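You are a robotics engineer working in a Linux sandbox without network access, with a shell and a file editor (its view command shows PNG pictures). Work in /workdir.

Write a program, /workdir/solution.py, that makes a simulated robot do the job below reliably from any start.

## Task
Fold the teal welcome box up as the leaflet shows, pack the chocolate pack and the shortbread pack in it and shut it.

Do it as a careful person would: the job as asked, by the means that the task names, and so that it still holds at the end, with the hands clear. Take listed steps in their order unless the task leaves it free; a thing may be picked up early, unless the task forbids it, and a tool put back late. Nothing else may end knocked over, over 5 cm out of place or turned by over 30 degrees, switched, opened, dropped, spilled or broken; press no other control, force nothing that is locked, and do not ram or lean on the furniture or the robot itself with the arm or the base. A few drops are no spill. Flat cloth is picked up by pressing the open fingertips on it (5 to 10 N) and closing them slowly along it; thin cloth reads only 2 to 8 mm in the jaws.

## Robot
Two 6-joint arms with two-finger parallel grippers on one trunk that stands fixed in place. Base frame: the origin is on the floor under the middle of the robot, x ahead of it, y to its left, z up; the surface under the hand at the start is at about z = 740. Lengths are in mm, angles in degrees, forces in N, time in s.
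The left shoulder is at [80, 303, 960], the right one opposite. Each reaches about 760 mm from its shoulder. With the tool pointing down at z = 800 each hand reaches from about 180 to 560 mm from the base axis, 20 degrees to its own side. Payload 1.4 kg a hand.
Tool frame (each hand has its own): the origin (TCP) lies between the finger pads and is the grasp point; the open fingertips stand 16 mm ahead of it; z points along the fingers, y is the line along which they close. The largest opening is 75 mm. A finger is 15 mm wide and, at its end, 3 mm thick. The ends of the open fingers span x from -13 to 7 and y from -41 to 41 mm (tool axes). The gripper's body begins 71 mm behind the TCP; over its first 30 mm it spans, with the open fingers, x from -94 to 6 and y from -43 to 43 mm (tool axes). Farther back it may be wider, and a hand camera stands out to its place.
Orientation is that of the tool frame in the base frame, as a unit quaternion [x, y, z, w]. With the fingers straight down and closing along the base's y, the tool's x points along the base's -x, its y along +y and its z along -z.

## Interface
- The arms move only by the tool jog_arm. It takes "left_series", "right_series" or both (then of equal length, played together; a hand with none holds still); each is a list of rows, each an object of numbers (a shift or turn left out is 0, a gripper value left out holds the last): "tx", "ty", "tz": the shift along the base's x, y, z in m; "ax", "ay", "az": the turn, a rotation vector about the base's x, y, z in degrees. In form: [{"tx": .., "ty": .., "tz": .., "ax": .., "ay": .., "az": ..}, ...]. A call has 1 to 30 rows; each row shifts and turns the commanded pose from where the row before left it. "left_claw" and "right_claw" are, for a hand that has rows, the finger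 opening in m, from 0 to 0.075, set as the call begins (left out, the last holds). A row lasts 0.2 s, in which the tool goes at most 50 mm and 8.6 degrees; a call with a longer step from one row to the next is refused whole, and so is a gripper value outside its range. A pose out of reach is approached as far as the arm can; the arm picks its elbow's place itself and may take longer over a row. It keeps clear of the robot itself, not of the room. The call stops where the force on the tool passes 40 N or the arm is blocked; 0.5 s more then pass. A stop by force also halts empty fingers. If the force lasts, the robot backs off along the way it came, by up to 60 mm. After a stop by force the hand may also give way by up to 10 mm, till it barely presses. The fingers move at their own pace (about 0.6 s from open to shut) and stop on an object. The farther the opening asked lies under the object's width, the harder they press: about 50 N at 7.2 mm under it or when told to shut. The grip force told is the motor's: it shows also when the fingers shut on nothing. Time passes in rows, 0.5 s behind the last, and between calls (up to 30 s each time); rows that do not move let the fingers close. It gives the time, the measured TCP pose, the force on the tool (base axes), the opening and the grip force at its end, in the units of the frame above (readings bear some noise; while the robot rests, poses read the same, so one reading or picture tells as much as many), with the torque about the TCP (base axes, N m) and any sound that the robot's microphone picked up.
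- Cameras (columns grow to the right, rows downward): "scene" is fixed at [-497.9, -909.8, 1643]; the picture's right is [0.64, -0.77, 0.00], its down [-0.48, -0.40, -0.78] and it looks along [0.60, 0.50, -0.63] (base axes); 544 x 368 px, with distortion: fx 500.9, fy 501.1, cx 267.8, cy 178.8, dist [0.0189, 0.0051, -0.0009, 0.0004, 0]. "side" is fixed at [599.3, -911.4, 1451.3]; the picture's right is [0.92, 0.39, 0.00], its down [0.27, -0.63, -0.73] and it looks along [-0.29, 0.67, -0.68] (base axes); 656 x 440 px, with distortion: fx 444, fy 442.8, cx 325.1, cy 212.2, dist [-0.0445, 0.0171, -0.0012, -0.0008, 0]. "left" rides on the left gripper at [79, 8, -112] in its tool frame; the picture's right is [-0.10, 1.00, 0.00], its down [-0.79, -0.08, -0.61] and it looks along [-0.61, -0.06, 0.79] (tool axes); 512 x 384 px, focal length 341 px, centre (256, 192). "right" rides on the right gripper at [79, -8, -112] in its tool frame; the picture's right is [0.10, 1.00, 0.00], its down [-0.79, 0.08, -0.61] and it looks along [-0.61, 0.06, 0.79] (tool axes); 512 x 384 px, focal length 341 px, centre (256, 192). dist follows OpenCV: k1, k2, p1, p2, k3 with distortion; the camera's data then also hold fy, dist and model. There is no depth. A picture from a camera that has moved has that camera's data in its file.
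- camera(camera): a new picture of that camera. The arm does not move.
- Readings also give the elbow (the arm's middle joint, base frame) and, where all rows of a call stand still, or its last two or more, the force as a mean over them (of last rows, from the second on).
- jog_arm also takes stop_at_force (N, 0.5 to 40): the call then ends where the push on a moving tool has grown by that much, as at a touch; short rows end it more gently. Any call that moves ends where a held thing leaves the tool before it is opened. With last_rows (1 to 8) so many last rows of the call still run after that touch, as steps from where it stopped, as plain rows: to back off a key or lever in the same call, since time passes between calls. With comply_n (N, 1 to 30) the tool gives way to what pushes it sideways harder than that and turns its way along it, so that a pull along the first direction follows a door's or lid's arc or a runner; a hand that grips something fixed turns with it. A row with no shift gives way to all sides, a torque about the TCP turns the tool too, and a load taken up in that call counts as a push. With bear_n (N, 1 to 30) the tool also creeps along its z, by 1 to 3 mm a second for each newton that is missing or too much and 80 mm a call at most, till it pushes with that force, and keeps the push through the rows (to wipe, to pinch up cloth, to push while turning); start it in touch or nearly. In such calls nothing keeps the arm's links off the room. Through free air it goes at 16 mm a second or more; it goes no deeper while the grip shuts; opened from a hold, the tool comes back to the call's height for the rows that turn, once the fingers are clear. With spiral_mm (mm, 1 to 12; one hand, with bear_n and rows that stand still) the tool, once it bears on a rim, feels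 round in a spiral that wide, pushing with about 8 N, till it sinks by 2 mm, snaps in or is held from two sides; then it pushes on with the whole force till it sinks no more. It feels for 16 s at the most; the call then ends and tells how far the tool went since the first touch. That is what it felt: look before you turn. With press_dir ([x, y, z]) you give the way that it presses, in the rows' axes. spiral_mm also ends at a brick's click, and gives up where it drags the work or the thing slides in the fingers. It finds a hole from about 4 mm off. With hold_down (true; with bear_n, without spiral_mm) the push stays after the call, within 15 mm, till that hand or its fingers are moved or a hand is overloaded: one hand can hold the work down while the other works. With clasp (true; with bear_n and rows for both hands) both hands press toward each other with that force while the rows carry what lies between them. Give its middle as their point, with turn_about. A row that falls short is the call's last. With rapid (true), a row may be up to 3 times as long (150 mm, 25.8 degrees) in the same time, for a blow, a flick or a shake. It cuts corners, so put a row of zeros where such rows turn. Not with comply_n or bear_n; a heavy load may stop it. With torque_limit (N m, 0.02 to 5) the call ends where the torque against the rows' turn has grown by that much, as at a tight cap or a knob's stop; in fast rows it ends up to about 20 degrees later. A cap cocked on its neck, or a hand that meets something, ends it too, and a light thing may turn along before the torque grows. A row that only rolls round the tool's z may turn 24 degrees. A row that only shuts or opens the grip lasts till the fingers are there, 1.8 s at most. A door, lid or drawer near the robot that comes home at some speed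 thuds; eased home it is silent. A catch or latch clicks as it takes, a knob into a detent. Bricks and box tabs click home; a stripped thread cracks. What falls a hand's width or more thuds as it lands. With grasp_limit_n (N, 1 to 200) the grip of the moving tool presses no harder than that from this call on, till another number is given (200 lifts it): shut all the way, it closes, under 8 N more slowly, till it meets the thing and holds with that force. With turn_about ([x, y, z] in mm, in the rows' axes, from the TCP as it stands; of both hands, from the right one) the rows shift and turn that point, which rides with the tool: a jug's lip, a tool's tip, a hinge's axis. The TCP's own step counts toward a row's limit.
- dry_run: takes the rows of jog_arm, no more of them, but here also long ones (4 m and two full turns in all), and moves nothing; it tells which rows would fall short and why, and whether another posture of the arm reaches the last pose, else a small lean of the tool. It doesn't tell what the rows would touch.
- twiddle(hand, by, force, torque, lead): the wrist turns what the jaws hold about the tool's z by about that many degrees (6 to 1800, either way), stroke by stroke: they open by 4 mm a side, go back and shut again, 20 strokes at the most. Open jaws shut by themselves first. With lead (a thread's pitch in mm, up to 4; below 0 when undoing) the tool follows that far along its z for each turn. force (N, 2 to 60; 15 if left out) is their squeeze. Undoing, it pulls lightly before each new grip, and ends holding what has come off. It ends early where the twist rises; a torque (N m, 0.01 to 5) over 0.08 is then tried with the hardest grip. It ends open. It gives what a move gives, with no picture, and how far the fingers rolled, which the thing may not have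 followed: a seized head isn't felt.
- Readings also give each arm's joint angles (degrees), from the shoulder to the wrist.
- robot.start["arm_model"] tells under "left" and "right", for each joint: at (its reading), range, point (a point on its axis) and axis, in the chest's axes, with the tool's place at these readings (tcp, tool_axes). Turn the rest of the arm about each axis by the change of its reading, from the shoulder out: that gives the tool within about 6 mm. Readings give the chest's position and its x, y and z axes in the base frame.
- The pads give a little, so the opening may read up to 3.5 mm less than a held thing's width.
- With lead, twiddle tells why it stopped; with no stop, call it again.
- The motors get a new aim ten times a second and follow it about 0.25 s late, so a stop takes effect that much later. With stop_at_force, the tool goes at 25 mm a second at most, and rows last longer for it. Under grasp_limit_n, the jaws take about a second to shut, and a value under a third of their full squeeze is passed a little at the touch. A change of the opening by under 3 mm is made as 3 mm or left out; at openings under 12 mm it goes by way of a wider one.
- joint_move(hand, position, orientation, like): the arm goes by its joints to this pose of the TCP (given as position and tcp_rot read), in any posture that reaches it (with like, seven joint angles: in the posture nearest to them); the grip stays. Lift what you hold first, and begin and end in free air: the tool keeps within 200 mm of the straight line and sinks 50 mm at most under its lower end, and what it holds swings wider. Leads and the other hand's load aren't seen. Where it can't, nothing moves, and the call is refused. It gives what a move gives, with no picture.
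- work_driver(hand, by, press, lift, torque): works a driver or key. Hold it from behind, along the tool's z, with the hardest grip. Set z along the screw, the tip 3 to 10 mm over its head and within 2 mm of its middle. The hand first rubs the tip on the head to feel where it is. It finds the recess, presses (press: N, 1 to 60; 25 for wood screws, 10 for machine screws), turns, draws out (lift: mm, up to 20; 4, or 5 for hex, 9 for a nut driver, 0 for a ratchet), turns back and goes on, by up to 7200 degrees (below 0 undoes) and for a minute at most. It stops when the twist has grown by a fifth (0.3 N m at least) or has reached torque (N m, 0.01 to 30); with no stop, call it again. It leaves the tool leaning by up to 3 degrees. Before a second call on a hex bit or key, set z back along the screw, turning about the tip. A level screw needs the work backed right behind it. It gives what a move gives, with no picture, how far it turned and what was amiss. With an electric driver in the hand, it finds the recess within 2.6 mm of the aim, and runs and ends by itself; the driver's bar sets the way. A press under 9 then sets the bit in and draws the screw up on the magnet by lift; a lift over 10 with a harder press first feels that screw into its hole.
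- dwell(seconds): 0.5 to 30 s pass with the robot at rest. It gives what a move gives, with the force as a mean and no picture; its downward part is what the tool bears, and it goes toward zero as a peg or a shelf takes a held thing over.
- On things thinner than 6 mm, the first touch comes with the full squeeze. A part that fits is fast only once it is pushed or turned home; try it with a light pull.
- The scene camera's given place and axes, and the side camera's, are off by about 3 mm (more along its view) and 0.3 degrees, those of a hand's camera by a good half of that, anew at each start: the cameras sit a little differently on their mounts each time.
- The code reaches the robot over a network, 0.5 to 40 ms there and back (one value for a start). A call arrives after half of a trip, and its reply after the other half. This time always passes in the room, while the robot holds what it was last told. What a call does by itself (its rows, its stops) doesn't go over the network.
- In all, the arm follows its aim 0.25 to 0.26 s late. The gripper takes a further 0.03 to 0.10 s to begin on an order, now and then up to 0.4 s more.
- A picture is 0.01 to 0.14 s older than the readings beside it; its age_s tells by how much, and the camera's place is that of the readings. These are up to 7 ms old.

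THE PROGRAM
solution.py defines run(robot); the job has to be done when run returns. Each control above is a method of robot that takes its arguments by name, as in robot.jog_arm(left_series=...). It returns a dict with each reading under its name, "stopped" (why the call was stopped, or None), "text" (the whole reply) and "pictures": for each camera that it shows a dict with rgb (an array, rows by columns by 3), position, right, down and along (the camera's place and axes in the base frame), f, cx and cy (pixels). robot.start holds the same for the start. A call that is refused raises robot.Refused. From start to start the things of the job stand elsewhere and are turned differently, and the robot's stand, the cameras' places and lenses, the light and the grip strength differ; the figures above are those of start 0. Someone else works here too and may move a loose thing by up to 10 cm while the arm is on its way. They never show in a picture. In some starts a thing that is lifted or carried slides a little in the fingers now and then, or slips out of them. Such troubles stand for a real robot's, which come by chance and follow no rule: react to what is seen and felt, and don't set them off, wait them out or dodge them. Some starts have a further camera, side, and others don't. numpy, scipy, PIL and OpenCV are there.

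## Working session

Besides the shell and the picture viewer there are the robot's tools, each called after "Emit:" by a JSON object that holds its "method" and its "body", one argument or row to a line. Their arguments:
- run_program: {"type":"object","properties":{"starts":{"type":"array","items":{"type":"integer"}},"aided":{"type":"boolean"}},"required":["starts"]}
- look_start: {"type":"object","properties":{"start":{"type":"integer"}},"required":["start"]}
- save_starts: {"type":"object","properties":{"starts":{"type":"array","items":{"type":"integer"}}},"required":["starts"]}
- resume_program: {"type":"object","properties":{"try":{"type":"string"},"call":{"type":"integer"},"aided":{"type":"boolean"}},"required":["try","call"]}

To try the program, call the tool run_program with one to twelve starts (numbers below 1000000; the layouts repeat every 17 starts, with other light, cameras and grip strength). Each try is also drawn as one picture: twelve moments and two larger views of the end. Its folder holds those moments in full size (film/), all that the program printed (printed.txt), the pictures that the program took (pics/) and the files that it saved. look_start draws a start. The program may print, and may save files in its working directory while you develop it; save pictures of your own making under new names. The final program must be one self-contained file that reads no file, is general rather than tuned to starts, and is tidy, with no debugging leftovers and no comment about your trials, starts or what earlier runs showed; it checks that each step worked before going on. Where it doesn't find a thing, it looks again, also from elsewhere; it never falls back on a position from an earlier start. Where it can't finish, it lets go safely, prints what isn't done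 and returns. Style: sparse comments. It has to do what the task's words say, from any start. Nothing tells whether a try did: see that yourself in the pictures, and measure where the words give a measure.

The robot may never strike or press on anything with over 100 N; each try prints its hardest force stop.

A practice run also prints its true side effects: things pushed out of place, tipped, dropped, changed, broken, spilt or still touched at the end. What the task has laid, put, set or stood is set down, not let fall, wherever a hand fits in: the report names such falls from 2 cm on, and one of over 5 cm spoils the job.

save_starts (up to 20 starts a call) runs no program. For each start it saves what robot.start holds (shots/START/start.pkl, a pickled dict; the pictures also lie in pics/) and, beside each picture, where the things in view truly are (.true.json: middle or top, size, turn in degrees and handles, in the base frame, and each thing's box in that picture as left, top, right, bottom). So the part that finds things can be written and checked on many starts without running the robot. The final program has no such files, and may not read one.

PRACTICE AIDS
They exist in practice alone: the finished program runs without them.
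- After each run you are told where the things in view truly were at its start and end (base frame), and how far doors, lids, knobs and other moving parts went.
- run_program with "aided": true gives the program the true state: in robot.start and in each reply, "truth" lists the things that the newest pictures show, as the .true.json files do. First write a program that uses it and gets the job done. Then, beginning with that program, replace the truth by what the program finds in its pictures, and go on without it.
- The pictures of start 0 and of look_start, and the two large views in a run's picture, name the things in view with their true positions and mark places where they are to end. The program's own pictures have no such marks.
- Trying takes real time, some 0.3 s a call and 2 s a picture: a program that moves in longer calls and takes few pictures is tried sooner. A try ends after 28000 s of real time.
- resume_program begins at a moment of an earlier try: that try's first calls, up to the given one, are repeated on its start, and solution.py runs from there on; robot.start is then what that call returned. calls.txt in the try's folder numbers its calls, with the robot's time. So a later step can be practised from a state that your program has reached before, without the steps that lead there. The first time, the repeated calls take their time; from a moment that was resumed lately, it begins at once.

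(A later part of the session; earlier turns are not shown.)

```bash
cd /workdir/dev; cat ears.py lid.py shut.py main.py
```

```text
from folds import *


class Ears(Folder):
    def twists(self, name, hand, shift, radii, leans):
        """Grips from the upper end of a panel's crease, which turn it over by the wrist."""
        low, down = self.belief.angle(name), -np.sign(Crease(self.belief.state, name, 0).axis[2])
        return [Grip(self, name, hand, flip, down * (90 - lean), shift, radii[flip * down > 0],
                     [({}, 0, 0), ({name: high}, 0, 8), ({name: sets_to(high) + 3}, 0, 0)], abs(lean) / 200 + (142 - high) / 40)
                for flip in (1, -1) for high in (142, 132, 115, 95, 75, 60) for lean in leans if sets_to(high) > low + 4]

    def fold_ear(self, name):
        hand = 'left' if 'front' in name else 'right'
        spots = [(x, y) for x in (-40, 40) for y in (-106, -50, 50, 106, 190)]
        self.work(f'turn the {name}', lambda: self.twists(name, hand, 117 if '+' in name else -117, {True: 37, False: 26}, range(-30, 46, 15)),
                  carried_by('side' + name[-1]), lambda: self.weights(OTHER[hand], spots, 10))
        return self.check(hand, name)
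from front import *

LID = carried_by('back')


class Lay:
    """Shut fingertips that push the open lid down onto the table."""
    hand = 'right'

    def __init__(self, cell, turn, lean):
        self.state, self.options, ahead = cell.belief.state, (turn, lean), cell.belief.place[2] / RAD + 180
        self.angles = {name: cell.belief.angle(name) for name in ('back', 'lid')}
        self.R = leaning(ahead + turn, lean, ahead + 180)
        self.cost = abs(lean - 10) / 100 + abs(turn) / 300

    def pose(self, share, gap=0.0, force=0.0):
        R, t = panel_frame(shaped(self.state, {name: share * angle for name, angle in self.angles.items()}), 'lid')
        return R @ [0, 205, HALF + gap] + t - self.R @ lowest_corner(self.R, (-3, 3)), self.R, -force * UP

    def outline(self, shared=False):
        return [(*self.pose(*stage)[:2], 0, 0 * UP) for stage in ((1, 35), (0, 0), (0, 80))]


class Lid(Front):
    def swing(self):
        """The lid's angle from the table behind the box."""
        return self.belief.angle('back') + self.belief.angle('lid')

    def steadying(self):
        return self.choose([Prop(self, flip, lean, shift) for flip in (1, -1) for lean in range(-45, 46, 15) for shift in (-30, 0, 30)], FRONT)

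    def raise_back(self):
        """Roll the tray over its back edge, so that the table folds the back wall up against it."""
        grip, _ = self.plan('roll the tray over', lambda: [
            Grip(self, 'front', 'right', flip, lean, shift, 22, [({}, 0, 0), ({'roll': high}, 0, 0), ({'roll': 0, 'back': sets_to(high)}, 0, 0)],
                 abs(lean) / 200 + abs(shift) / 500 - high / 40)
            for flip in (1, -1) for lean in range(-45, 46, 15) for shift in (0, -25, 25) for high in (60, 70, 80, 88)], FRONT)
        hand, (p, R) = grip.hand, grip.pose(grip.states[0])
        if self.seize(grip):
            self.follow({hand: [(*grip.pose(state), -5 * UP) for state in grip.steps(1, 1.5)]}, point=(self.spot(0, 81.5) - p) @ R)
            self.note('roll', hand, np.degrees(rotvec(self.arms[hand].pose()[1] @ R.T)))
            self.wait(9)
            self.follow({hand: [grip.pose(state) for state in grip.steps(2)]})
            self.belief.assume(grip.states[-1])
            self.belief.expect('lid', self.belief.angle('lid'), 3)
        self.release(grip, grip.states[0])
        return self.check(hand, 'back')

    def lift_lid(self):
        """Carry the back wall upright by the lid's flap, and fold the flap in if it is not yet."""
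        def grips():
            rest = self.belief.angle('flap')
            ends = [[({'back': back, 'flap': high}, 0, 8), ({'back': 40, 'flap': sets_to(high) + 3}, 0, 0)]
                    for back, high in ((35, 110), (25, 110), (25, 95))] if rest < 44 else [[({'back': 36}, 0, 0)]]
            return [Scoop(self, 'flap', rest, 'right', flip, lean, shift,
                          [({'flap': low}, 0, 0), ({'back': 50, 'flap': rest}, 0, 0), ({'back': top}, 0, 8), ({'back': 50}, 0, 0)] + end,
                          abs(lean) / 200 + (low - top - sum(end[0][0].values())) / 60 + abs(shift) / 1000)
                    for flip in (1, -1) for lean in range(-45, 46, 15) for shift in (0, -25, 25)
                    for low in (max(rest, 20), max(rest + 12, 40)) for top in (90, 76, 62) for end in ends]
        hand = self.work('take hold of the flap', grips, ['flap'] if self.swing() > 12 else LID[::-1], self.steadying)
        self.check(hand, 'back')
        return self.check(hand, 'flap')

    def fold_wing(self, name):
        hand = self.work(f'turn the {name}', lambda: [
            Scoop(self, name, self.belief.angle(name), 'right', flip, lean, shift,
                  [({name: low}, 0, 0), ({name: high}, 0, 9), ({name: sets_to(high) + 4}, 0, 0)], abs(lean) / 200 + (low - high) / 60 + abs(shift - 222) / 200)
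            for flip in (1, -1) for low in (50, 60) for high in (98, 110, 125) for lean in range(-75, 76, 15) for shift in (222, 245)],
            [name], self.steadying)
        self.check(hand, 'back')
        return self.check(hand, name)

    def lay_lid(self):
        """Lay the lid back on the table, where its wings can be creased hard."""
        lay, hold = self.plan('lay the lid down', lambda: [Lay(self, turn, lean) for turn in (-45, 0, 45) for lean in (0, 10, 20, 30)],
                              LID, self.steadying)
        self.travel(lay.hand, *lay.pose(1, 35)[:2], 0)
        self.follow({lay.hand: [lay.pose(1, 10)] + [lay.pose(share) for share in np.linspace(1, 0, 12)] + [lay.pose(0, 0, 4)]})
        self.wait(10)
        self.follow({lay.hand: [lay.pose(0, gap) for gap in (0, 10, 30, 60, 80)]})
        self.unhold(hold)
        self.belief.expect('lid', 0, 2)
        self.belief.expect('back', 0, 3)
        return self.check(lay.hand, 'back')
from lid import *


class Pin(Hold):
    """Shut fingertips on top of the front wall, leaning away from the lid's way."""

    def __init__(self, cell, x, turn, lean, spin):
        ahead = cell.belief.place[2] / RAD + 90 + turn
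        self.hand, self.push, self.options = 'left', -12 * UP, (x, turn, lean, spin)
        self.R = leaning(ahead, lean, ahead + spin)
        self.tip = lowest_corner(self.R, (-3, 3)) * [0, 1, 1]
        self.p = cell.spot(x, -77, 52.2) - self.R @ self.tip
        self.path = self.p[None]
        self.cost = abs(turn) / 150 + abs(x) / 100 + (60 - lean) / 60


class Shut:
    """The open jaws over the lid's end. One fingertip pushes the lid, whose angle counts from the table behind the box;
    near the end the other hooks the flap in."""
    hand, wide, narrow, reach, bent = 'right', 75.0, 50.0, 120.0, 114.0

    def __init__(self, cell, flip, side, x):
        self.state, self.flip, self.side, self.x, self.options = cell.belief.state, flip, side, x, (flip, side, x)
        self.rest, self.flap = cell.belief.angle('lid'), cell.belief.angle('flap')
        self.start = cell.belief.angle('back') + self.rest
        self.across, self.back = cell.way(1, 0), cell.way(0, 1)
        self.cost = abs(side) / 150 + abs(x) / 100

    def face(self, name, angle, y, flap=0.0, upright=90.0):
        """A point on the outer face of the lid or the flap, and the way into that face."""
        back = min(angle - self.rest, upright)
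        R, t = panel_frame(shaped(self.state, {'back': back, 'lid': angle - back, 'flap': flap}), name)
        return R @ [self.x, y, -HALF] + t, R[:, 2]

    def pose(self, point, jaws, width):
        """The pushing fingertip at a point, with the other one lying from it along jaws."""
        R = rot(jaws * self.side * RAD) @ frame(np.cross(self.across, jaws), self.flip * jaws)
        return point - R @ [lowest_corner(R, [0])[0] * bool(self.side), -self.flip * width / 2, 16], R

    def push(self, angle, width, gap=0.0, force=0.0):
        lean = np.interp(angle, (90, 150), (35, 16))
        point, way = self.face('lid', angle, 130.6 + self.reach)
        gap += (153 - self.reach) * max(np.tan((90 - lean - angle) * RAD), 0) if angle < 90 else 0
        return (*self.pose(point - gap * way, rot(-self.across * lean * RAD) @ -self.back, width), force * way)

    def hook(self, angle, flap):
        tip, way = self.face('flap', angle, 283.7 + np.interp(angle, (152, 168), (29, 24)), flap, 85)
        end, down = self.face('lid', angle, 283.7, 0, 85)
        along = np.cross(self.across, down)
        depth = (tip - end) @ down
        point = tip - depth * down + along * np.sqrt(self.narrow ** 2 - depth ** 2)
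        return (*self.pose(point, unit(tip - point), self.narrow), max(flap - self.flap, 0) / 14 * (self.back - 0.4 * UP) - UP)

    def short(self, arm, pose):
        """How far the hand has stayed over its place."""
        return (arm.pose()[0] - pose[0]) @ unit(pose[2])

    def outline(self, shared=False):
        angles = (140,) if shared else (self.start, 65, 90, 115, 140)
        return [(*self.push(angle, self.wide)[:2], self.wide, 0 * UP) for angle in angles] + [
            (*pose[:2], self.narrow, pose[2]) for pose in (self.hook(152, self.bent), self.hook(168, self.bent - 4), self.push(180, self.narrow, 0, 6))]


class Closer(Lid):
    def close(self):
        shut, pin = self.plan('shut the lid', lambda: [
            Shut(self, flip, side, x) for flip in (1, -1) for side in range(-30, 31, 15) for x in (-12, 12)], LID, lambda: self.choose([
                Pin(self, x, turn, lean, spin) for x in (-20, 20) for turn in range(-45, 46, 15) for lean in (52, 60) for spin in (90, 270)], NAMES), 8)
        hand, arm = shut.hand, self.arms[shut.hand]
        p, R, _ = shut.push(shut.start, shut.wide, 12)
        self.travel(hand, p - 90 * R[:, 2], R, shut.wide)
        self.go(hand, p, R, 12)
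        for a, b in ((shut.start - 2, 90), (90, 126), (126, 135), (135, 144)):
            self.follow({hand: [shut.push(angle, shut.wide, 0, 1.0 * (angle > 90)) for angle in np.arange(a + 2, b + 1, 2)]})
            self.note(f'lid {b}', hand, shut.short(arm, shut.push(b, shut.wide, 0, 1)), arm.force)
        self.follow({hand: [shut.push(angle, shut.narrow, 0, 1) for angle in (146, 149, 152)]}, {hand: shut.narrow})
        self.note('narrow', hand, shut.short(arm, shut.push(152, shut.narrow, 0, 1)))
        save(self, 'half')
        lead = np.zeros(3)
        steps = [(152, flap) for flap in np.linspace(shut.flap, shut.bent, 4)] + [(158, shut.bent - 2), (163, shut.bent - 4), (168, shut.bent - 6)]
        tip = np.array([0, shut.flip * 25, 16])
        for a, b in zip(steps, steps[1:]):
            poses = [shut.hook(*stage) for stage in np.linspace(a, b, 3)[1:]]
            for _ in range(3):
                self.follow({hand: [(p + lead, R, force) for p, R, force in poses]}, rest=0, point=tip)
                at, axes = arm.pose()
                short = poses[-1][0] + poses[-1][1] @ tip - at - axes @ tip
                lead = np.clip(lead + 0.8 * short, -25, 25)
                self.note('hook', None, b, self.in_box(poses[-1][0] + poses[-1][1] @ tip), self.in_box(at + axes @ tip), np.degrees(rotvec(axes @ poses[-1][1].T)))
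                if short @ shut.back < 3 or b[1] < 100:
                    break
                poses = poses[-1:]
        self.go(hand, *shut.push(170, shut.narrow)[:2], 8, force=-UP)
        self.note('unhooked', hand)
        for force in (2, 4, 7):
            self.follow({hand: [shut.push(180, shut.narrow, 0, force)] * 2})
            self.note(f'home {force}', hand, arm.force)
        self.wait(10)
        self.follow({hand: [shut.push(180, shut.narrow, 0, 3)] + [shut.push(180, shut.narrow, gap) for gap in (0, 15, 40, 70, 100)]})
        self.note('free', hand)
        self.wait(6)
        self.unhold(pin)
        for name in LID:
            self.belief.expect(name, 90, 2)
        self.check('left', 'lid', 4)
from packs import *

# ---------------------------------------------------------------- the job

EARS = ['front ear+', 'front ear-', 'back ear+', 'back ear-']


class Job(Packer):
    def explore(self):
        """Find the leaflet and the blank, calibrate both arms on the blank, and find the table's rim and the packs."""
        fixed = [name for name in ('scene', 'side') if name in self.robot.start['pictures']]
        views = [self.belief.view(name, self.robot.start['pictures'][name]) for name in fixed]
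        for tries in range(4):
            self.belief = Belief(self.arms, self.packs)
            for hand, sign in SIGN.items():
                if tries:
                    self.travel(hand, np.array([290, (380 - 90 * tries + 60) * sign, 1050]), leaning(0, 10, 180 - 25 * sign), 75)
                    views.append(self.belief.view(hand, self.picture(hand)))
                else:
                    self.park(hand)
            views += [self.belief.view(name, self.picture(name)) for name in fixed]
            leaflet, match = find_leaflet(views)
            self.fixtures = surface(leaflet_corners(leaflet if match > 0.25 else np.array([520, -150, 0.0])), 12)
            self.belief.place[:], share = find_blank(views)
            self.note('found', None, leaflet, round(match, 2), self.belief.place, round(share, 2))
            if share > 0.45 and all(self.calibrate(hand) for hand in SIGN):
                break
            views = views[-len(fixed):]
        else:
            raise Trouble('the blank is not to be seen')
        self.look('scene')
        views = [self.peer('right', (300, -120), 340, OVERVIEW)]
        self.park('right')
        views += [self.peer('left', at, 340, OVERVIEW) for at in ((290, 130), (400, 400), (560, 130))]
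        views = [view for view in views if view]
        self.rim = find_rim(views)
        if self.rim is None:
            raise Trouble('the table is not to be seen')
        self.note('rim', None, self.rim)
        for name in PACKS:
            if self.sight_pack(name, views) < 0.8:
                self.spot_pack(name)

    def calibrate(self, hand):
        self.park(OTHER[hand])
        seen = 0
        for tries in range(12):
            seen += self.survey(hand)
            if seen == 6:
                return True
            if tries > seen + 1:
                self.belief.loosen(8, 3)
                self.look('scene')
        return False

    def next_step(self):
        """What the box needs next: where it should stand for that, the work, and the panel that is worked on."""
        angle = self.belief.angle
        if not self.locked():
            if self.bend() > 150 and angle('front') > 78:
                return None, self.seat_front, None
            for name, x in (('side-', 368), ('side+', 428)):
                if angle(name) < 74:
                    return (x, -20, 180), lambda: self.crease(name, 140, 32), name
            for name in EARS:
                if angle(name) < 72:
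                    return (395, -20, 180), lambda: self.fold_ear(name), name
            if self.bend() < 22:
                return (395, -20, 180), lambda: self.pry('top', self.bend()), 'top'
            return (395, -20, 180), self.raise_front if angle('front') < 25 or self.bend() < 45 else self.roll_front, 'front'
        if self.swing() > 174:
            return None
        if angle('flap') < 44:
            return (400, 10, 180), self.lift_lid if self.swing() > 12 or angle('flap') > 30 else self.raise_back, 'back'
        for name, place in (('wing+', (420, 20, 187)), ('wing-', (400, 30, 162))):
            if angle(name) < 48:
                return (place, lambda: self.fold_wing(name), name) if self.swing() > 15 else (None, self.lift_lid, 'back')
        for name in ('wing-', 'wing+'):
            if angle(name) < 84:
                return ((400, 10, 175), lambda: self.press_over(name, 150, 34), name) if self.swing() < 6 else (None, self.lay_lid, 'back')
        if self.swing() < 15:
            return (400, 10, 180), self.lift_lid, 'back'
        for name in sorted(PACKS, key=lambda name: name in self.loose()):
            if not self.stowed(name):
                return (400, 10, 180), lambda: self.stow(name), None
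        return (400, 10, 180), self.close, 'back'

    def back_off(self, hand, rise):
        """Let go, and draw the fingers back along themselves, or else as nearly so as there is room."""
        arm, space = self.arms[hand], self.space(hand)
        if arm.width > 0.8:
            self.grip(hand, arm.width + 28)
        p, R = arm.pose()
        least = min(space.gaps(arm.q, arm.width)[1] - 3, 15)
        for back, up in ((90, rise), (60, rise + 20), (35, rise + 45), (0, 60), (20, 20)):
            q, margin = arm.solve(p - back * R[:, 2] + up * UP, R)
            if margin > 0.03 and space.gaps(q, arm.width)[1] > least:
                return self.go(hand, p - back * R[:, 2] + up * UP, R, 10)

    def withdraw(self):
        """Take the hands clear, that one last which holds the box down."""
        for hand in sorted(SIGN, key=lambda hand: hand == self.holder):
            arm = self.arms[hand]
            for tries in range(4):
                try:
                    self.sync(arm)
                    if tries or self.space(hand).gaps(arm.q, arm.width)[0] < 60:
                        self.back_off(hand, 40 * bool(tries))
                    self.park(hand)
                    break
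                except Trouble as trouble:
                    self.note('withdraw', None, trouble)

    def recover(self, name):
        self.withdraw()
        self.belief.loosen(10, 4, 4)
        if name:
            self.check('left' if name in FRONT + EARS[:2] else 'right', name, 20)
        else:
            self.locate('left')

    def finish(self, until=lambda: False):
        troubles, name, done = 0, False, {}
        for _ in range(90):
            try:
                if name is not False:
                    self.recover(name)
                name = None
                if not self.locked():
                    self.clear_table()
                step = self.next_step()
                if step is None or until():
                    return
                place, work, panel = step
                done[panel] = done.get(panel, 0) + 1
                if done[panel] > REPEATS:
                    return self.note('LOOP', None, panel)
                if place:
                    self.bring(*place)
                name = panel
                work()
                name = False
                save(self, self.robot.n)
            except Trouble as trouble:
                self.note('TROUBLE', None, trouble)
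                troubles += 1
                if troubles > TROUBLES:
                    raise
        raise Trouble('the work takes too many steps')


TROUBLES, REPEATS = 3, 8
```

```bash
cd /workdir/dev; cat arm.py box.py; cat xb.py x21.py xx.py X G
```

```text
from kin import *
from contextlib import suppress
from functools import lru_cache

# ---------------------------------------------------------------- arms

RAD = np.pi / 180
UP = np.array([0, 0, 1.0])
# Calibration: joint zeros, base shift, base tilt, sag, backlash, link lengths, camera shift and turn.
CAL_MEAN = np.r_[np.zeros(11), np.array([0.05, 0, 0.5, 0.5]) * RAD, np.full(6, -0.1 * RAD), np.zeros(10)]
CAL_SD = np.r_[np.array([2, 1.5, 1.5, 3.5, 3.5, 3.5]) * RAD, 10, 10, 10, 0.5 * RAD, 0.5 * RAD,
               np.array([0.12, 0.12, 0.6, 0.6]) * RAD, np.full(6, 0.08 * RAD), 1.5, 1.5, 1.5, 1.5,
               1.2, 1.2, 1.2, np.full(3, 0.2 * RAD)]
STIFF = np.array([80, 80, 80, 10, 10, 10.0])
# How far each joint trails its command: by friction, by friction under load, at rest, and by sag under load.
TRAIL_MEAN = np.array([[0.45, 1.55, 0.9, 1.15, 1.2, 0.8], [0, 0.3, 0, 0, 0, 0], [0, -0.2, 0.3, -0.15, 0, 0], [0] * 6]).T * RAD
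TRAIL_SD = np.array([[0.15, 0.3, 0.25, 0.3, 0.3, 0.25], [0.01, 0.2, 0.05, 0.1, 0.05, 0.05],
                     [0.05, 0.5, 0.6, 0.3, 0.1, 0.1], [0.01, 0.3, 0.2, 0.3, 0.15, 0.15]]).T * RAD
LOAD_MID, LOAD_SPAN = np.array([0, 7.5, 4.6, 0.3, 0, 0]), np.array([1, 4, 1, 0.6, 0.4, 0.4])


JITTER = np.array([0.08, 0.1, 0.2, 0.12, 0.1, 0.1]) * RAD
JOINT_SETS = [np.array([k >> j & 1 for j in range(6)], bool) for k in range(1, 64)]


def gravity(hand, q):
    return joint_loads(hand, tuple(q))


@lru_cache(8)
def joint_loads(hand, q):
    o, axes, _, R = chain(hand, q)
    centres = np.array([(o[1] + o[2]) / 2, (o[2] + o[3]) / 2, (o[3] + o[4]) / 2,
                        o[4] + 20 * R[:, 2], o[4] + 75 * R[:, 2]])
    weight = np.array([14.4, 9.6, 4.6, 3.9, 6.9]) / 1000
    lever = [weight[max(j - 1, 0):] @ (centres[max(j - 1, 0):] - o[j]) for j in range(6)]
    return np.array([a[1] * m[0] - a[0] * m[1] for a, m in zip(axes, lever)])


def jacobian(hand, q, point=(0, 0, 0)):
    o, axes, p, R = chain(hand, q)
    return np.vstack([np.cross(axes, p + R @ point - o).T, axes.T])


def real_fk(hand, q, cal, way=0.0):
    """The true tool pose at the motor readings q, the joints having last moved in the sense of way."""
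    load = gravity(hand, q)
    q = q + cal[:6] + cal[15:21] * way
    q[1:5] += cal[11:15] * load[1:5]
    R = rx(cal[9]) @ ry(cal[10]) @ rz(q[0])
    p = np.array([60, 300 * SIGN[hand], 960]) + cal[6:9] + 20 * R[:, 0]
    R = R @ ry(q[1])
    p = p + (264 + cal[21]) * R[:, 2]
    R = R @ ry(q[2])
    p = p + R @ [245 + cal[22], 0, 60]
    R = R @ ry(q[3])
    p = p + (74 + cal[23]) * R[:, 0]
    R = R @ rz(q[4]) @ rx(q[5])
    return p + R @ [166.3 + cal[24], 0, -44], R @ TOOL0


def finger_points(width, side):
    """Convex pieces of one finger, in the tool frame."""
    levels = [(16, -5, 3), (0, -20, 6.5), (-40, -57, 20), (-58, -94, 27), (-72, -94, 27)]
    rings = [[(x, side * (width / 2 + y), z) for x in (6.5, x0) for y in (0, thick)] for z, x0, thick in levels]
    return [np.array(a + b, float) for a, b in zip(rings, rings[1:])]


def cuboid(lo, hi):
    return np.array([(x, y, z) for x in (lo[0], hi[0]) for y in (lo[1], hi[1]) for z in (lo[2], hi[2])], float)


def hand_pieces(width):
    half = max(45, width / 2 + 27)
    return finger_points(width, 1) + finger_points(width, -1) + [
        cuboid((-94, -half, -101), (7, half, -60)), cuboid((-80, -32, -200), (-13, 32, -101)),
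        cuboid((-15, -14, -131), (75, 14, -117)), cuboid((72, -24, -142), (106, 24, -106))]


def arm_links(hand, q):
    """The ends of the links and of the wrist's motor, all about 42 mm in radius."""
    o, axes, _, _ = chain(hand, q)
    knee = o[2] + rz(q[0]) @ ry(q[1] + q[2]) @ [55, 0, 58]
    return np.array([(o[1], o[2]), (o[2], knee), (knee, o[3]), (o[3], o[4]), (o[4], o[4] + 76 * axes[4])])


def arm_spine(hand, q):
    return np.vstack([np.linspace(a, b, int(np.linalg.norm(b - a) / 36) + 2)[1:] for a, b in arm_links(hand, q)])


class Arm:
    def __init__(self, hand, start):
        self.hand = hand
        self.cal = CAL_MEAN.copy()
        self.trail, self.trail_var = TRAIL_MEAN.copy(), np.array([np.diag(sd ** 2) for sd in TRAIL_SD])
        self.cmd = read_pose(start, hand)
        self.synced = True
        self.read(start)
        self.aim, self.push = self.q.copy(), np.zeros(6)
        p, R = self.cmd
        cam = start['pictures'][hand]
        self.mount = (R.T @ (cam['position'] - p), R.T @ camera_axes(cam))

    def read(self, reply):
        self.q = ik(self.hand, *read_pose(reply, self.hand))[0]
        self.width, self.grip = reply[self.hand + '_width'], reply[self.hand + '_grip_force']
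        self.force = np.array(reply[self.hand + '_wrist_force'])
        self.behind = ik(self.hand, *self.cmd)[0] - self.q
        lag, sag = self.band(self.q)
        self.way = np.clip((self.behind - sag) / (0.3 * lag), -1, 1)

    def band(self, q):
        """Half the width and the middle of the band of commands that leave each joint standing at q."""
        load = (gravity(self.hand, q) - LOAD_MID) / LOAD_SPAN
        return self.trail[:, 0] + self.trail[:, 1] * load, self.trail[:, 2] + self.trail[:, 3] * load

    def learn(self, moved):
        """Refine the bands after a free move that ended with these joint steps."""
        load = (gravity(self.hand, self.q) - LOAD_MID) / LOAD_SPAN
        for j in np.flatnonzero(np.abs(moved) > 0.7 * RAD):
            h = np.array([self.push[j], self.push[j] * load[j], 1, load[j]])
            gain = self.trail_var[j] @ h / (h @ self.trail_var[j] @ h + (0.25 * RAD) ** 2)
            self.trail[j] += gain * np.clip(self.behind[j] - h @ self.trail[j], -RAD, RAD)
            self.trail_var[j] += np.diag([1, 0, 4, 0]) * (0.02 * RAD) ** 2 - np.outer(gain, h @ self.trail_var[j])

    def pose(self):
        return real_fk(self.hand, self.q, self.cal, self.way)

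    def camera(self, cal):
        p, R = real_fk(self.hand, self.q, cal, self.way)
        return p + R @ (self.mount[0] + cal[25:28]), R @ rot(cal[28:31]) @ self.mount[1]

    def solve(self, p, R):
        """Motor angles that bring the true tool to this pose, and their margin."""
        pn, Rn = np.array(p, float), R
        for _ in range(4):
            q = ik(self.hand, pn, Rn)[0]
            pt, Rt = real_fk(self.hand, q, self.cal)
            pn, Rn = pn + p - pt, R @ Rt.T @ Rn
        return ik(self.hand, pn, Rn)

    def strain(self, q, force, point=(0, 0, 16)):
        """How far the joints' commands must lead for a push, kept short of what counts as a blocked arm."""
        lead = jacobian(self.hand, q, point)[:3].T @ force / 1000 / STIFF
        return lead * min(1, 112 / (np.linalg.norm(jacobian(self.hand, q)[:3] @ lead) + 1e-9))

    def command(self, q, force=None, point=(0, 0, 16)):
        """The command that leads the joints to q against their friction, with a push of the tool's point on top."""
        self.push = np.clip(self.push + (q - self.aim) / (0.08 * RAD), -1, 1)
        self.aim = q
        strain = np.zeros(6)
        if force is not None:
            strain = self.strain(q, force, point)
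            if force[2] < -2:
                self.push[1] = 1
        lag, sag = self.band(q)
        return np.clip(q + strain + lag * self.push + sag, Q_LO + 0.02, Q_HI - 0.02)

    def row(self, q):
        p, R = fk(self.hand, q)
        step = np.r_[(p - self.cmd[0]) / 1000, np.degrees(rotvec(R @ self.cmd[1].T))]
        self.cmd = (p, R)
        return step


def claw_value(width):
    return float(np.clip(width, 0, 75)) / 1000


def camera_axes(cam):
    return Rot.from_matrix(np.c_[cam['right'], cam['down'], cam['along']]).as_matrix()


def between(a, b, t):
    return a[0] + (np.asarray(b[0], float) - a[0]) * t, rot(rotvec(b[1] @ a[1].T) * t) @ a[1]


def line(a, b, step=25.0, turn=5.0):
    """Poses from a (left out) to b, at most step mm and turn degrees apart."""
    n = max(np.linalg.norm(np.subtract(b[0], a[0])) / step, np.linalg.norm(rotvec(b[1] @ a[1].T)) / RAD / turn, 1)
    n = int(np.ceil(n))
    return [between(a, b, (k + 1) / n) for k in range(n)]


class Trouble(Exception):
    pass


class Slip(Trouble):
    pass


class Rig:
    """Both arms, moved by true tool poses."""

    def __init__(self, robot):
        self.robot = robot
        self.arms = {h: Arm(h, robot.start) for h in SIGN}
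        self.heard = ''

    def take(self, reply):
        for arm in self.arms.values():
            if arm.hand + '_position' in reply:
                arm.read(reply)
            if reply.get('stopped'):
                arm.synced = False
        self.heard += ' '.join(s for s in reply['text'].split('\n') if 'heard' in s)
        if reply.get('stopped'):
            raise (Slip if 'left the tool' in reply['stopped'] else Trouble)(reply['stopped'].split(';')[0])
        return reply

    def sync(self, arm):
        p, R = fk(arm.hand, arm.q)
        arm.cmd, arm.synced = (p, R), True
        arm.aim, arm.push = arm.q.copy(), np.zeros(6)
        self.take(self.robot.joint_move(hand=arm.hand, position=p.tolist(),
                                        orientation=Rot.from_matrix(R).as_quat().tolist()))

    def play(self, commands, claws=None, rest=1, **options):
        """Send joint commands, a list for each hand; those of two hands are played together."""
        n = max(len(c) for c in commands.values())
        steps = {h: [] for h in commands}
        for k in range(n):
            new = {h: self.arms[h].row(c[min(k, len(c) - 1)]) for h, c in commands.items()}
            parts = int(np.ceil(max(max(np.linalg.norm(s[:3]) / 0.048, np.linalg.norm(s[3:]) / 8.4, 1e-9)
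                                    for s in new.values())))
            for h, s in new.items():
                steps[h] += [s / parts] * parts
        for h in steps:
            steps[h] += [np.zeros(6)] * rest
        for k in range(0, len(next(iter(steps.values()))), 30):
            args = {h + '_series': [dict(zip(('tx', 'ty', 'tz', 'ax', 'ay', 'az'), map(float, s))) for s in rows[k:k + 30]]
                    for h, rows in steps.items()}
            args.update({h + '_claw': claw_value(w) for h, w in (claws or {}).items()})
            reply = self.take(self.robot.jog_arm(**args, **options))
            if 'out of reach' in reply['text']:
                for h in commands:
                    self.arms[h].synced = False
                return False
        return True

    def follow(self, paths, claws=None, force=None, rest=1, point=(0, 0, 16), **options):
        """Lead the hands through true poses, one each row."""
        commands = {}
        for h, path in paths.items():
            arm = self.arms[h]
            if not arm.synced:
                self.sync(arm)
            commands[h] = [arm.command(arm.solve(*pose[:2])[0], pose[2] if len(pose) > 2 else (force or {}).get(h), point)
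                           for pose in path]
        return self.play(commands, claws, rest, **options)

    def target(self, hand):
        arm = self.arms[hand]
        return real_fk(hand, arm.aim if arm.synced else arm.q, arm.cal)

    def go(self, hand, p, R, step=25.0, turn=5.0, claw=None, force=None, rest=1, **options):
        return self.follow({hand: line(self.target(hand), (p, R), step, turn)}, None if claw is None else {hand: claw},
                           {hand: force}, rest, **options)

    def grip(self, hand, width, rows=3, **options):
        return self.take(self.robot.jog_arm(**{hand + '_series': [{'tx': 0.0}] * rows, hand + '_claw': claw_value(width)}, **options))

    def land(self, hand, p, R, point, rise=12.0, within=1.8, care=np.diag([1.0, 1, 0])):
        """Set a point of the hand down, and again with a correction while the readings put it beside its place."""
        shift = np.zeros(3)
        for k in range(5):
            self.go(hand, p + shift + rise * UP, R, 12, rest=0)
            self.go(hand, p + shift - 3 * UP, R, 5)
            at, axes = self.arms[hand].pose()
            error = care @ (p + R @ point - at - axes @ point)
            if np.linalg.norm(error) < within + 0.3 * k:
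                break
            shift += 0.85 * error
        return error

    def settle(self, hand, p, R, within=1.0, tries=5, point=(0, 0, 16), lever=25):
        """Bring a point of a free hand to its place by the readings, with the joints that answer best."""
        arm = self.arms[hand]
        goal = p + R @ point
        for k in range(tries + 1):
            at, axes = arm.pose()
            error = np.r_[goal - at - axes @ point, lever * rotvec(R @ axes.T)]
            if np.linalg.norm(error) < within or k == tries:
                return np.linalg.norm(error)
            J = jacobian(hand, arm.q, point) * np.repeat([1, lever], 3)[:, None]
            lag, sag = arm.band(arm.q)
            taut = (arm.behind - sag) / lag
            reach = np.linalg.norm(J[:3], axis=0)
            best = (np.inf, None)
            for use in JOINT_SETS:
                step = np.zeros(6)
                step[use] = np.linalg.solve(J[:, use].T @ J[:, use] + 100 * np.eye(use.sum()), J[:, use].T @ error)
                doubt = JITTER * reach * np.where(taut * np.sign(step) > 0.6, 1, 1.6) * use
                cost = ((J @ step - error) ** 2).sum() + (doubt ** 2).sum()
                best = min(best, (cost, step), key=lambda b: b[0])
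            step, now = best[1], arm.q + arm.behind
            fresh = arm.q + step + sag + 0.9 * lag * np.sign(step)
            nudge = np.where(taut * np.sign(step) > 0.8, now + step, fresh)
            arm.aim, arm.push = arm.q + step, np.where(step != 0, np.sign(step), np.clip(taut, -1, 1))
            self.play({hand: [np.where(step != 0, nudge, now)]})
from arm import *

# ---------------------------------------------------------------- the box

HALF = 1.5
FLOOR = TABLE + HALF


def mirrored(points):
    return [(-x, y) for x, y in points][::-1]


def make_panels():
    """Name: parent, a point of the crease, the crease's axis, outline on the flat blank (x right, y to the lid)."""
    def both(half):
        return half + mirrored(half)
    panels = {
        'base': (None, None, None, both([(91.5, -81.5), (91.5, 81.5)])),
        'front': ('base', (0, -81.5), (-1, 0), both([(93.5, -130.7), (93.5, -81.5)])),
        'top': ('front', (0, -130.7), (-1, 0), both([(88.5, -137.4), (88.5, -130.7)])),
        'inner': ('top', (0, -137.4), (-1, 0),
                  both([(34, -185.5), (35, -188.6), (66, -188.6), (67, -185.5), (86, -185.5), (88.5, -137.4)])),
        'back': ('base', (0, 81.5), (1, 0), both([(91, 81.5), (91, 130.6)])),
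        'lid': ('back', (0, 130.6), (1, 0), both([(87.2, 130.6), (87.2, 283.7)])),
        'flap': ('lid', (0, 283.7), (1, 0), both([(82.3, 283.7), (71, 324.5)]))}
    halves = {
        'side': ('base', (91.5, 0), (0, -1), [(91.5, -78.3), (140.7, -78.3), (140.7, 78.3), (91.5, 78.3)]),
        'front ear': ('side', (0, -78.3), (-1, 0), [(95, -139), (129, -139), (138.7, -118.2), (138.7, -78.3), (95, -78.3)]),
        'back ear': ('side', (0, 78.3), (1, 0), [(95, 78.3), (138.7, 78.3), (138.7, 114), (129, 135), (95, 135)]),
        'wing': ('lid', (87.2, 0), (0, -1),
                 [(87.2, 137.3), (99.6, 141), (110.2, 152), (120.4, 168), (128, 182), (128, 262), (87.2, 277.3)])}
    for sign, mark in ((1, '+'), (-1, '-')):
        for name, (parent, at, axis, outline) in halves.items():
            panels[name + mark] = (parent + mark if parent == 'side' else parent, (sign * at[0], at[1]),
                                   (axis[0], sign * axis[1]), outline if sign > 0 else mirrored(outline))
    return panels


PANELS = make_panels()
NAMES = list(PANELS)
CREASES = NAMES[1:]
OUTLINES = [np.array([(x, y, 0.0) for x, y in PANELS[n][3]]) for n in NAMES]
MOVED_BY = np.zeros((len(NAMES), len(CREASES)), bool)
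for _k, _name in enumerate(CREASES):
    MOVED_BY[_k + 1] = MOVED_BY[NAMES.index(PANELS[_name][0])]
    MOVED_BY[_k + 1, _k] = True
CREASE_AT, CREASE_AXIS = (np.array([(*PANELS[name][k], 0.0) for name in CREASES]) for k in (1, 2))


def panel_frames(place, angles):
    """Rotation and shift of each panel from the flat blank to the room; place is x, y and yaw."""
    Rs, ts = [rz(place[2])], [np.array([place[0], place[1], FLOOR])]
    for name, angle in zip(CREASES, angles):
        parent, at, axis, _ = PANELS[name]
        k, at = NAMES.index(parent), np.array([*at, 0.0])
        turn = rot(np.array([*axis, 0.0]) * angle)
        Rs.append(Rs[k] @ turn)
        ts.append(ts[k] + Rs[k] @ (at - turn @ at))
    return np.array(Rs), np.array(ts)


def panel_frame(state, name):
    """One panel's frame. A state is the place, the creases' angles, and how far the box is rolled over its back edge."""
    parent, at, axis, _ = PANELS[name]
    if parent is None:
        turn, edge = rx(-state[-1]), np.array([0, 82.0, 0])
        return rz(state[2]) @ turn, rz(state[2]) @ (edge - turn @ edge) + [state[0], state[1], FLOOR]
    (R, t), at = panel_frame(state, parent), np.array([*at, 0.0])
    turn = rot(np.array([*axis, 0.0]) * state[3 + CREASES.index(name)])
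    return R @ turn, t + R @ (at - turn @ at)


def shaped(state, shape):
    """A state with other angles (degrees, by crease) or another place."""
    state = state.copy()
    for name, value in shape.items():
        if name == 'place':
            state[:3] = value
        else:
            state[3 + (CREASES + ['roll']).index(name)] = value * RAD
    return state


def edge_samples(step=5.0):
    """Points on the panels' edges: panel, point, outward normal, and the crease that the edge lies on or -1."""
    out = []
    for k, outline in enumerate(OUTLINES):
        for a, b in zip(outline, np.roll(outline, -1, 0)):
            length = np.linalg.norm(b - a)
            along = (b - a) / length
            normal = np.array([along[1], -along[0], 0])
            crease = -1
            for c, name in enumerate(CREASES):
                parent, at, axis, _ = PANELS[name]
                on_line = all(abs((e[0] - at[0]) * axis[1] - (e[1] - at[1]) * axis[0]) < 0.01 for e in (a, b))
                if on_line and NAMES[k] in (name, parent):
                    crease = c
            if length > 11:
                out += [(k, a + along * t, normal, crease) for t in np.linspace(3, length - 3, int(length / step))]
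    return [np.array(column) for column in zip(*out)]


EDGE_PANEL, EDGE_POINT, EDGE_NORMAL, EDGE_CREASE = edge_samples()
FINE = 4
BLANK = np.full((560 * FINE, 320 * FINE), -1, np.int16)
for _k, _outline in enumerate(OUTLINES):
    cv2.fillPoly(BLANK, [np.int32(np.round((_outline[:, :2] + [160, 210]) * FINE * 16))], _k, shift=4)


def cast(origin, rays, Rs, ts):
    """The panel that each ray from one point meets first (or -1), and whether it meets a teal face or a cut edge."""
    o = np.float32(np.einsum('ki,kij->kj', origin - ts, Rs))
    d = np.float32(Rs.transpose(0, 2, 1) @ rays.T)
    d[:, 2] = np.where(np.abs(d[:, 2]) < 1e-6, 1e-6, d[:, 2])
    own = np.arange(len(NAMES))[:, None]
    best, face = np.full(d[:, 0].shape, np.inf, np.float32), None
    for level in (-1, 0, 1):
        s = (level * HALF * np.sign(d[:, 2]) - o[:, 2:]) / d[:, 2]
        cell = cv2.remap(BLANK, *(np.clip(o[:, j:j + 1] + (160, 210)[j] + s * d[:, j], -9, 600) * FINE for j in (0, 1)),
                         cv2.INTER_NEAREST, borderValue=-1)
        face = cell >= 0 if face is None else face
        best = np.where((cell == own) & (s > 0), np.minimum(best, s), best)
    first, each = best.argmin(0), np.arange(len(rays))
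    met = np.isfinite(best[first, each])
    return np.where(met, first, -1), met & face[first, each]
def _note(self, tag, P=None, *more):
    s = ''
    if hasattr(P, 'foot'):
        A = self.arms[P.hand]; t = P.tips(A) - P.origin
        s = f"in {t[0] @ P.out:.1f} {t[0][2]:.1f} out {t[1] @ P.out:.1f} {t[1][2]:.1f} w {A.width} g {A.grip} F {A.force[2]:.0f}"
    elif isinstance(P, str):
        A = self.arms[P]; p, R = A.pose(); s = f'tip {self.in_box(p + 16 * R[:, 2])} w {A.width}'
    log(self.robot.n, tag, s, *more, self.robot.tell())
Cell.note = _note
def tell_angles(J, guess={}):
    for n, a in (guess if MOCK else J.robot.angles()).items(): J.belief.expect(n, a, 1.5)
_check = Cell.check
def _told_check(J, hand, name, spread=10.0):
    if MOCK: J.survey(hand); return J.belief.angle(name)
    n = J.robot.n; _check(J, hand, name, spread)
    log('   seen', name, round(J.belief.angle(name)), 'true', round(J.robot.angles().get(name, -99)), 'in', J.robot.n - n)
    return J.belief.angle(name)
Cell.check = _told_check
def begin(robot):
    robot = Spy(robot); J = Job(robot); robot.job = J
    return J
def resume(robot, path):
    J = load(Job, robot, '/workdir/runs/' + path)
    for a in J.arms.values():
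        if not MOCK and a.hand + '_position' in robot.start: a.read(robot.start)
    return J
def guarded(J, f):
    import traceback, time
    t = time.process_time()
    try: f()
    except Trouble as e: log('END', e)
    except Exception: log(traceback.format_exc())
    finally: log('cpu', round(time.process_time() - t), 'calls', J.robot.n, 'time', J.robot.t); finish(J)
def run(robot):
    J = begin(robot)
    def f():
        J.explore(); save(J, 'cal'); J.finish()
    guarded(J, f)
def run(robot):
    J = resume(robot, '078_start13/ck_501.pkl')
    def f():
        J.bring(385,0,200); J.roll_front()
    guarded(J, f)
#!/bin/bash
# usage: X checkpoint 'python statements using J'
cd /workdir/dev
cat > xx.py <<F
def run(robot):
    J = resume(robot, '$1')
    def f():
        $2
    guarded(J, f)
F
./build.sh harness.py xb.py xx.py
#!/bin/bash
# usage: G folder width [grep -v pattern]
sed 's/ T \([0-9]*,-*[0-9]*\) y/ \1 y/; s/; the commanded.*//; s/np.float64//g; s/\(\.[0-9]\)[0-9]\{4,\}/\1/g; s/  */ /g; s/(the readings are from after the stop)//' /workdir/runs/$1/log.txt | grep -vE "${3:-^look| nip|checkpoint}" | cut -c1-${2:-150}
```

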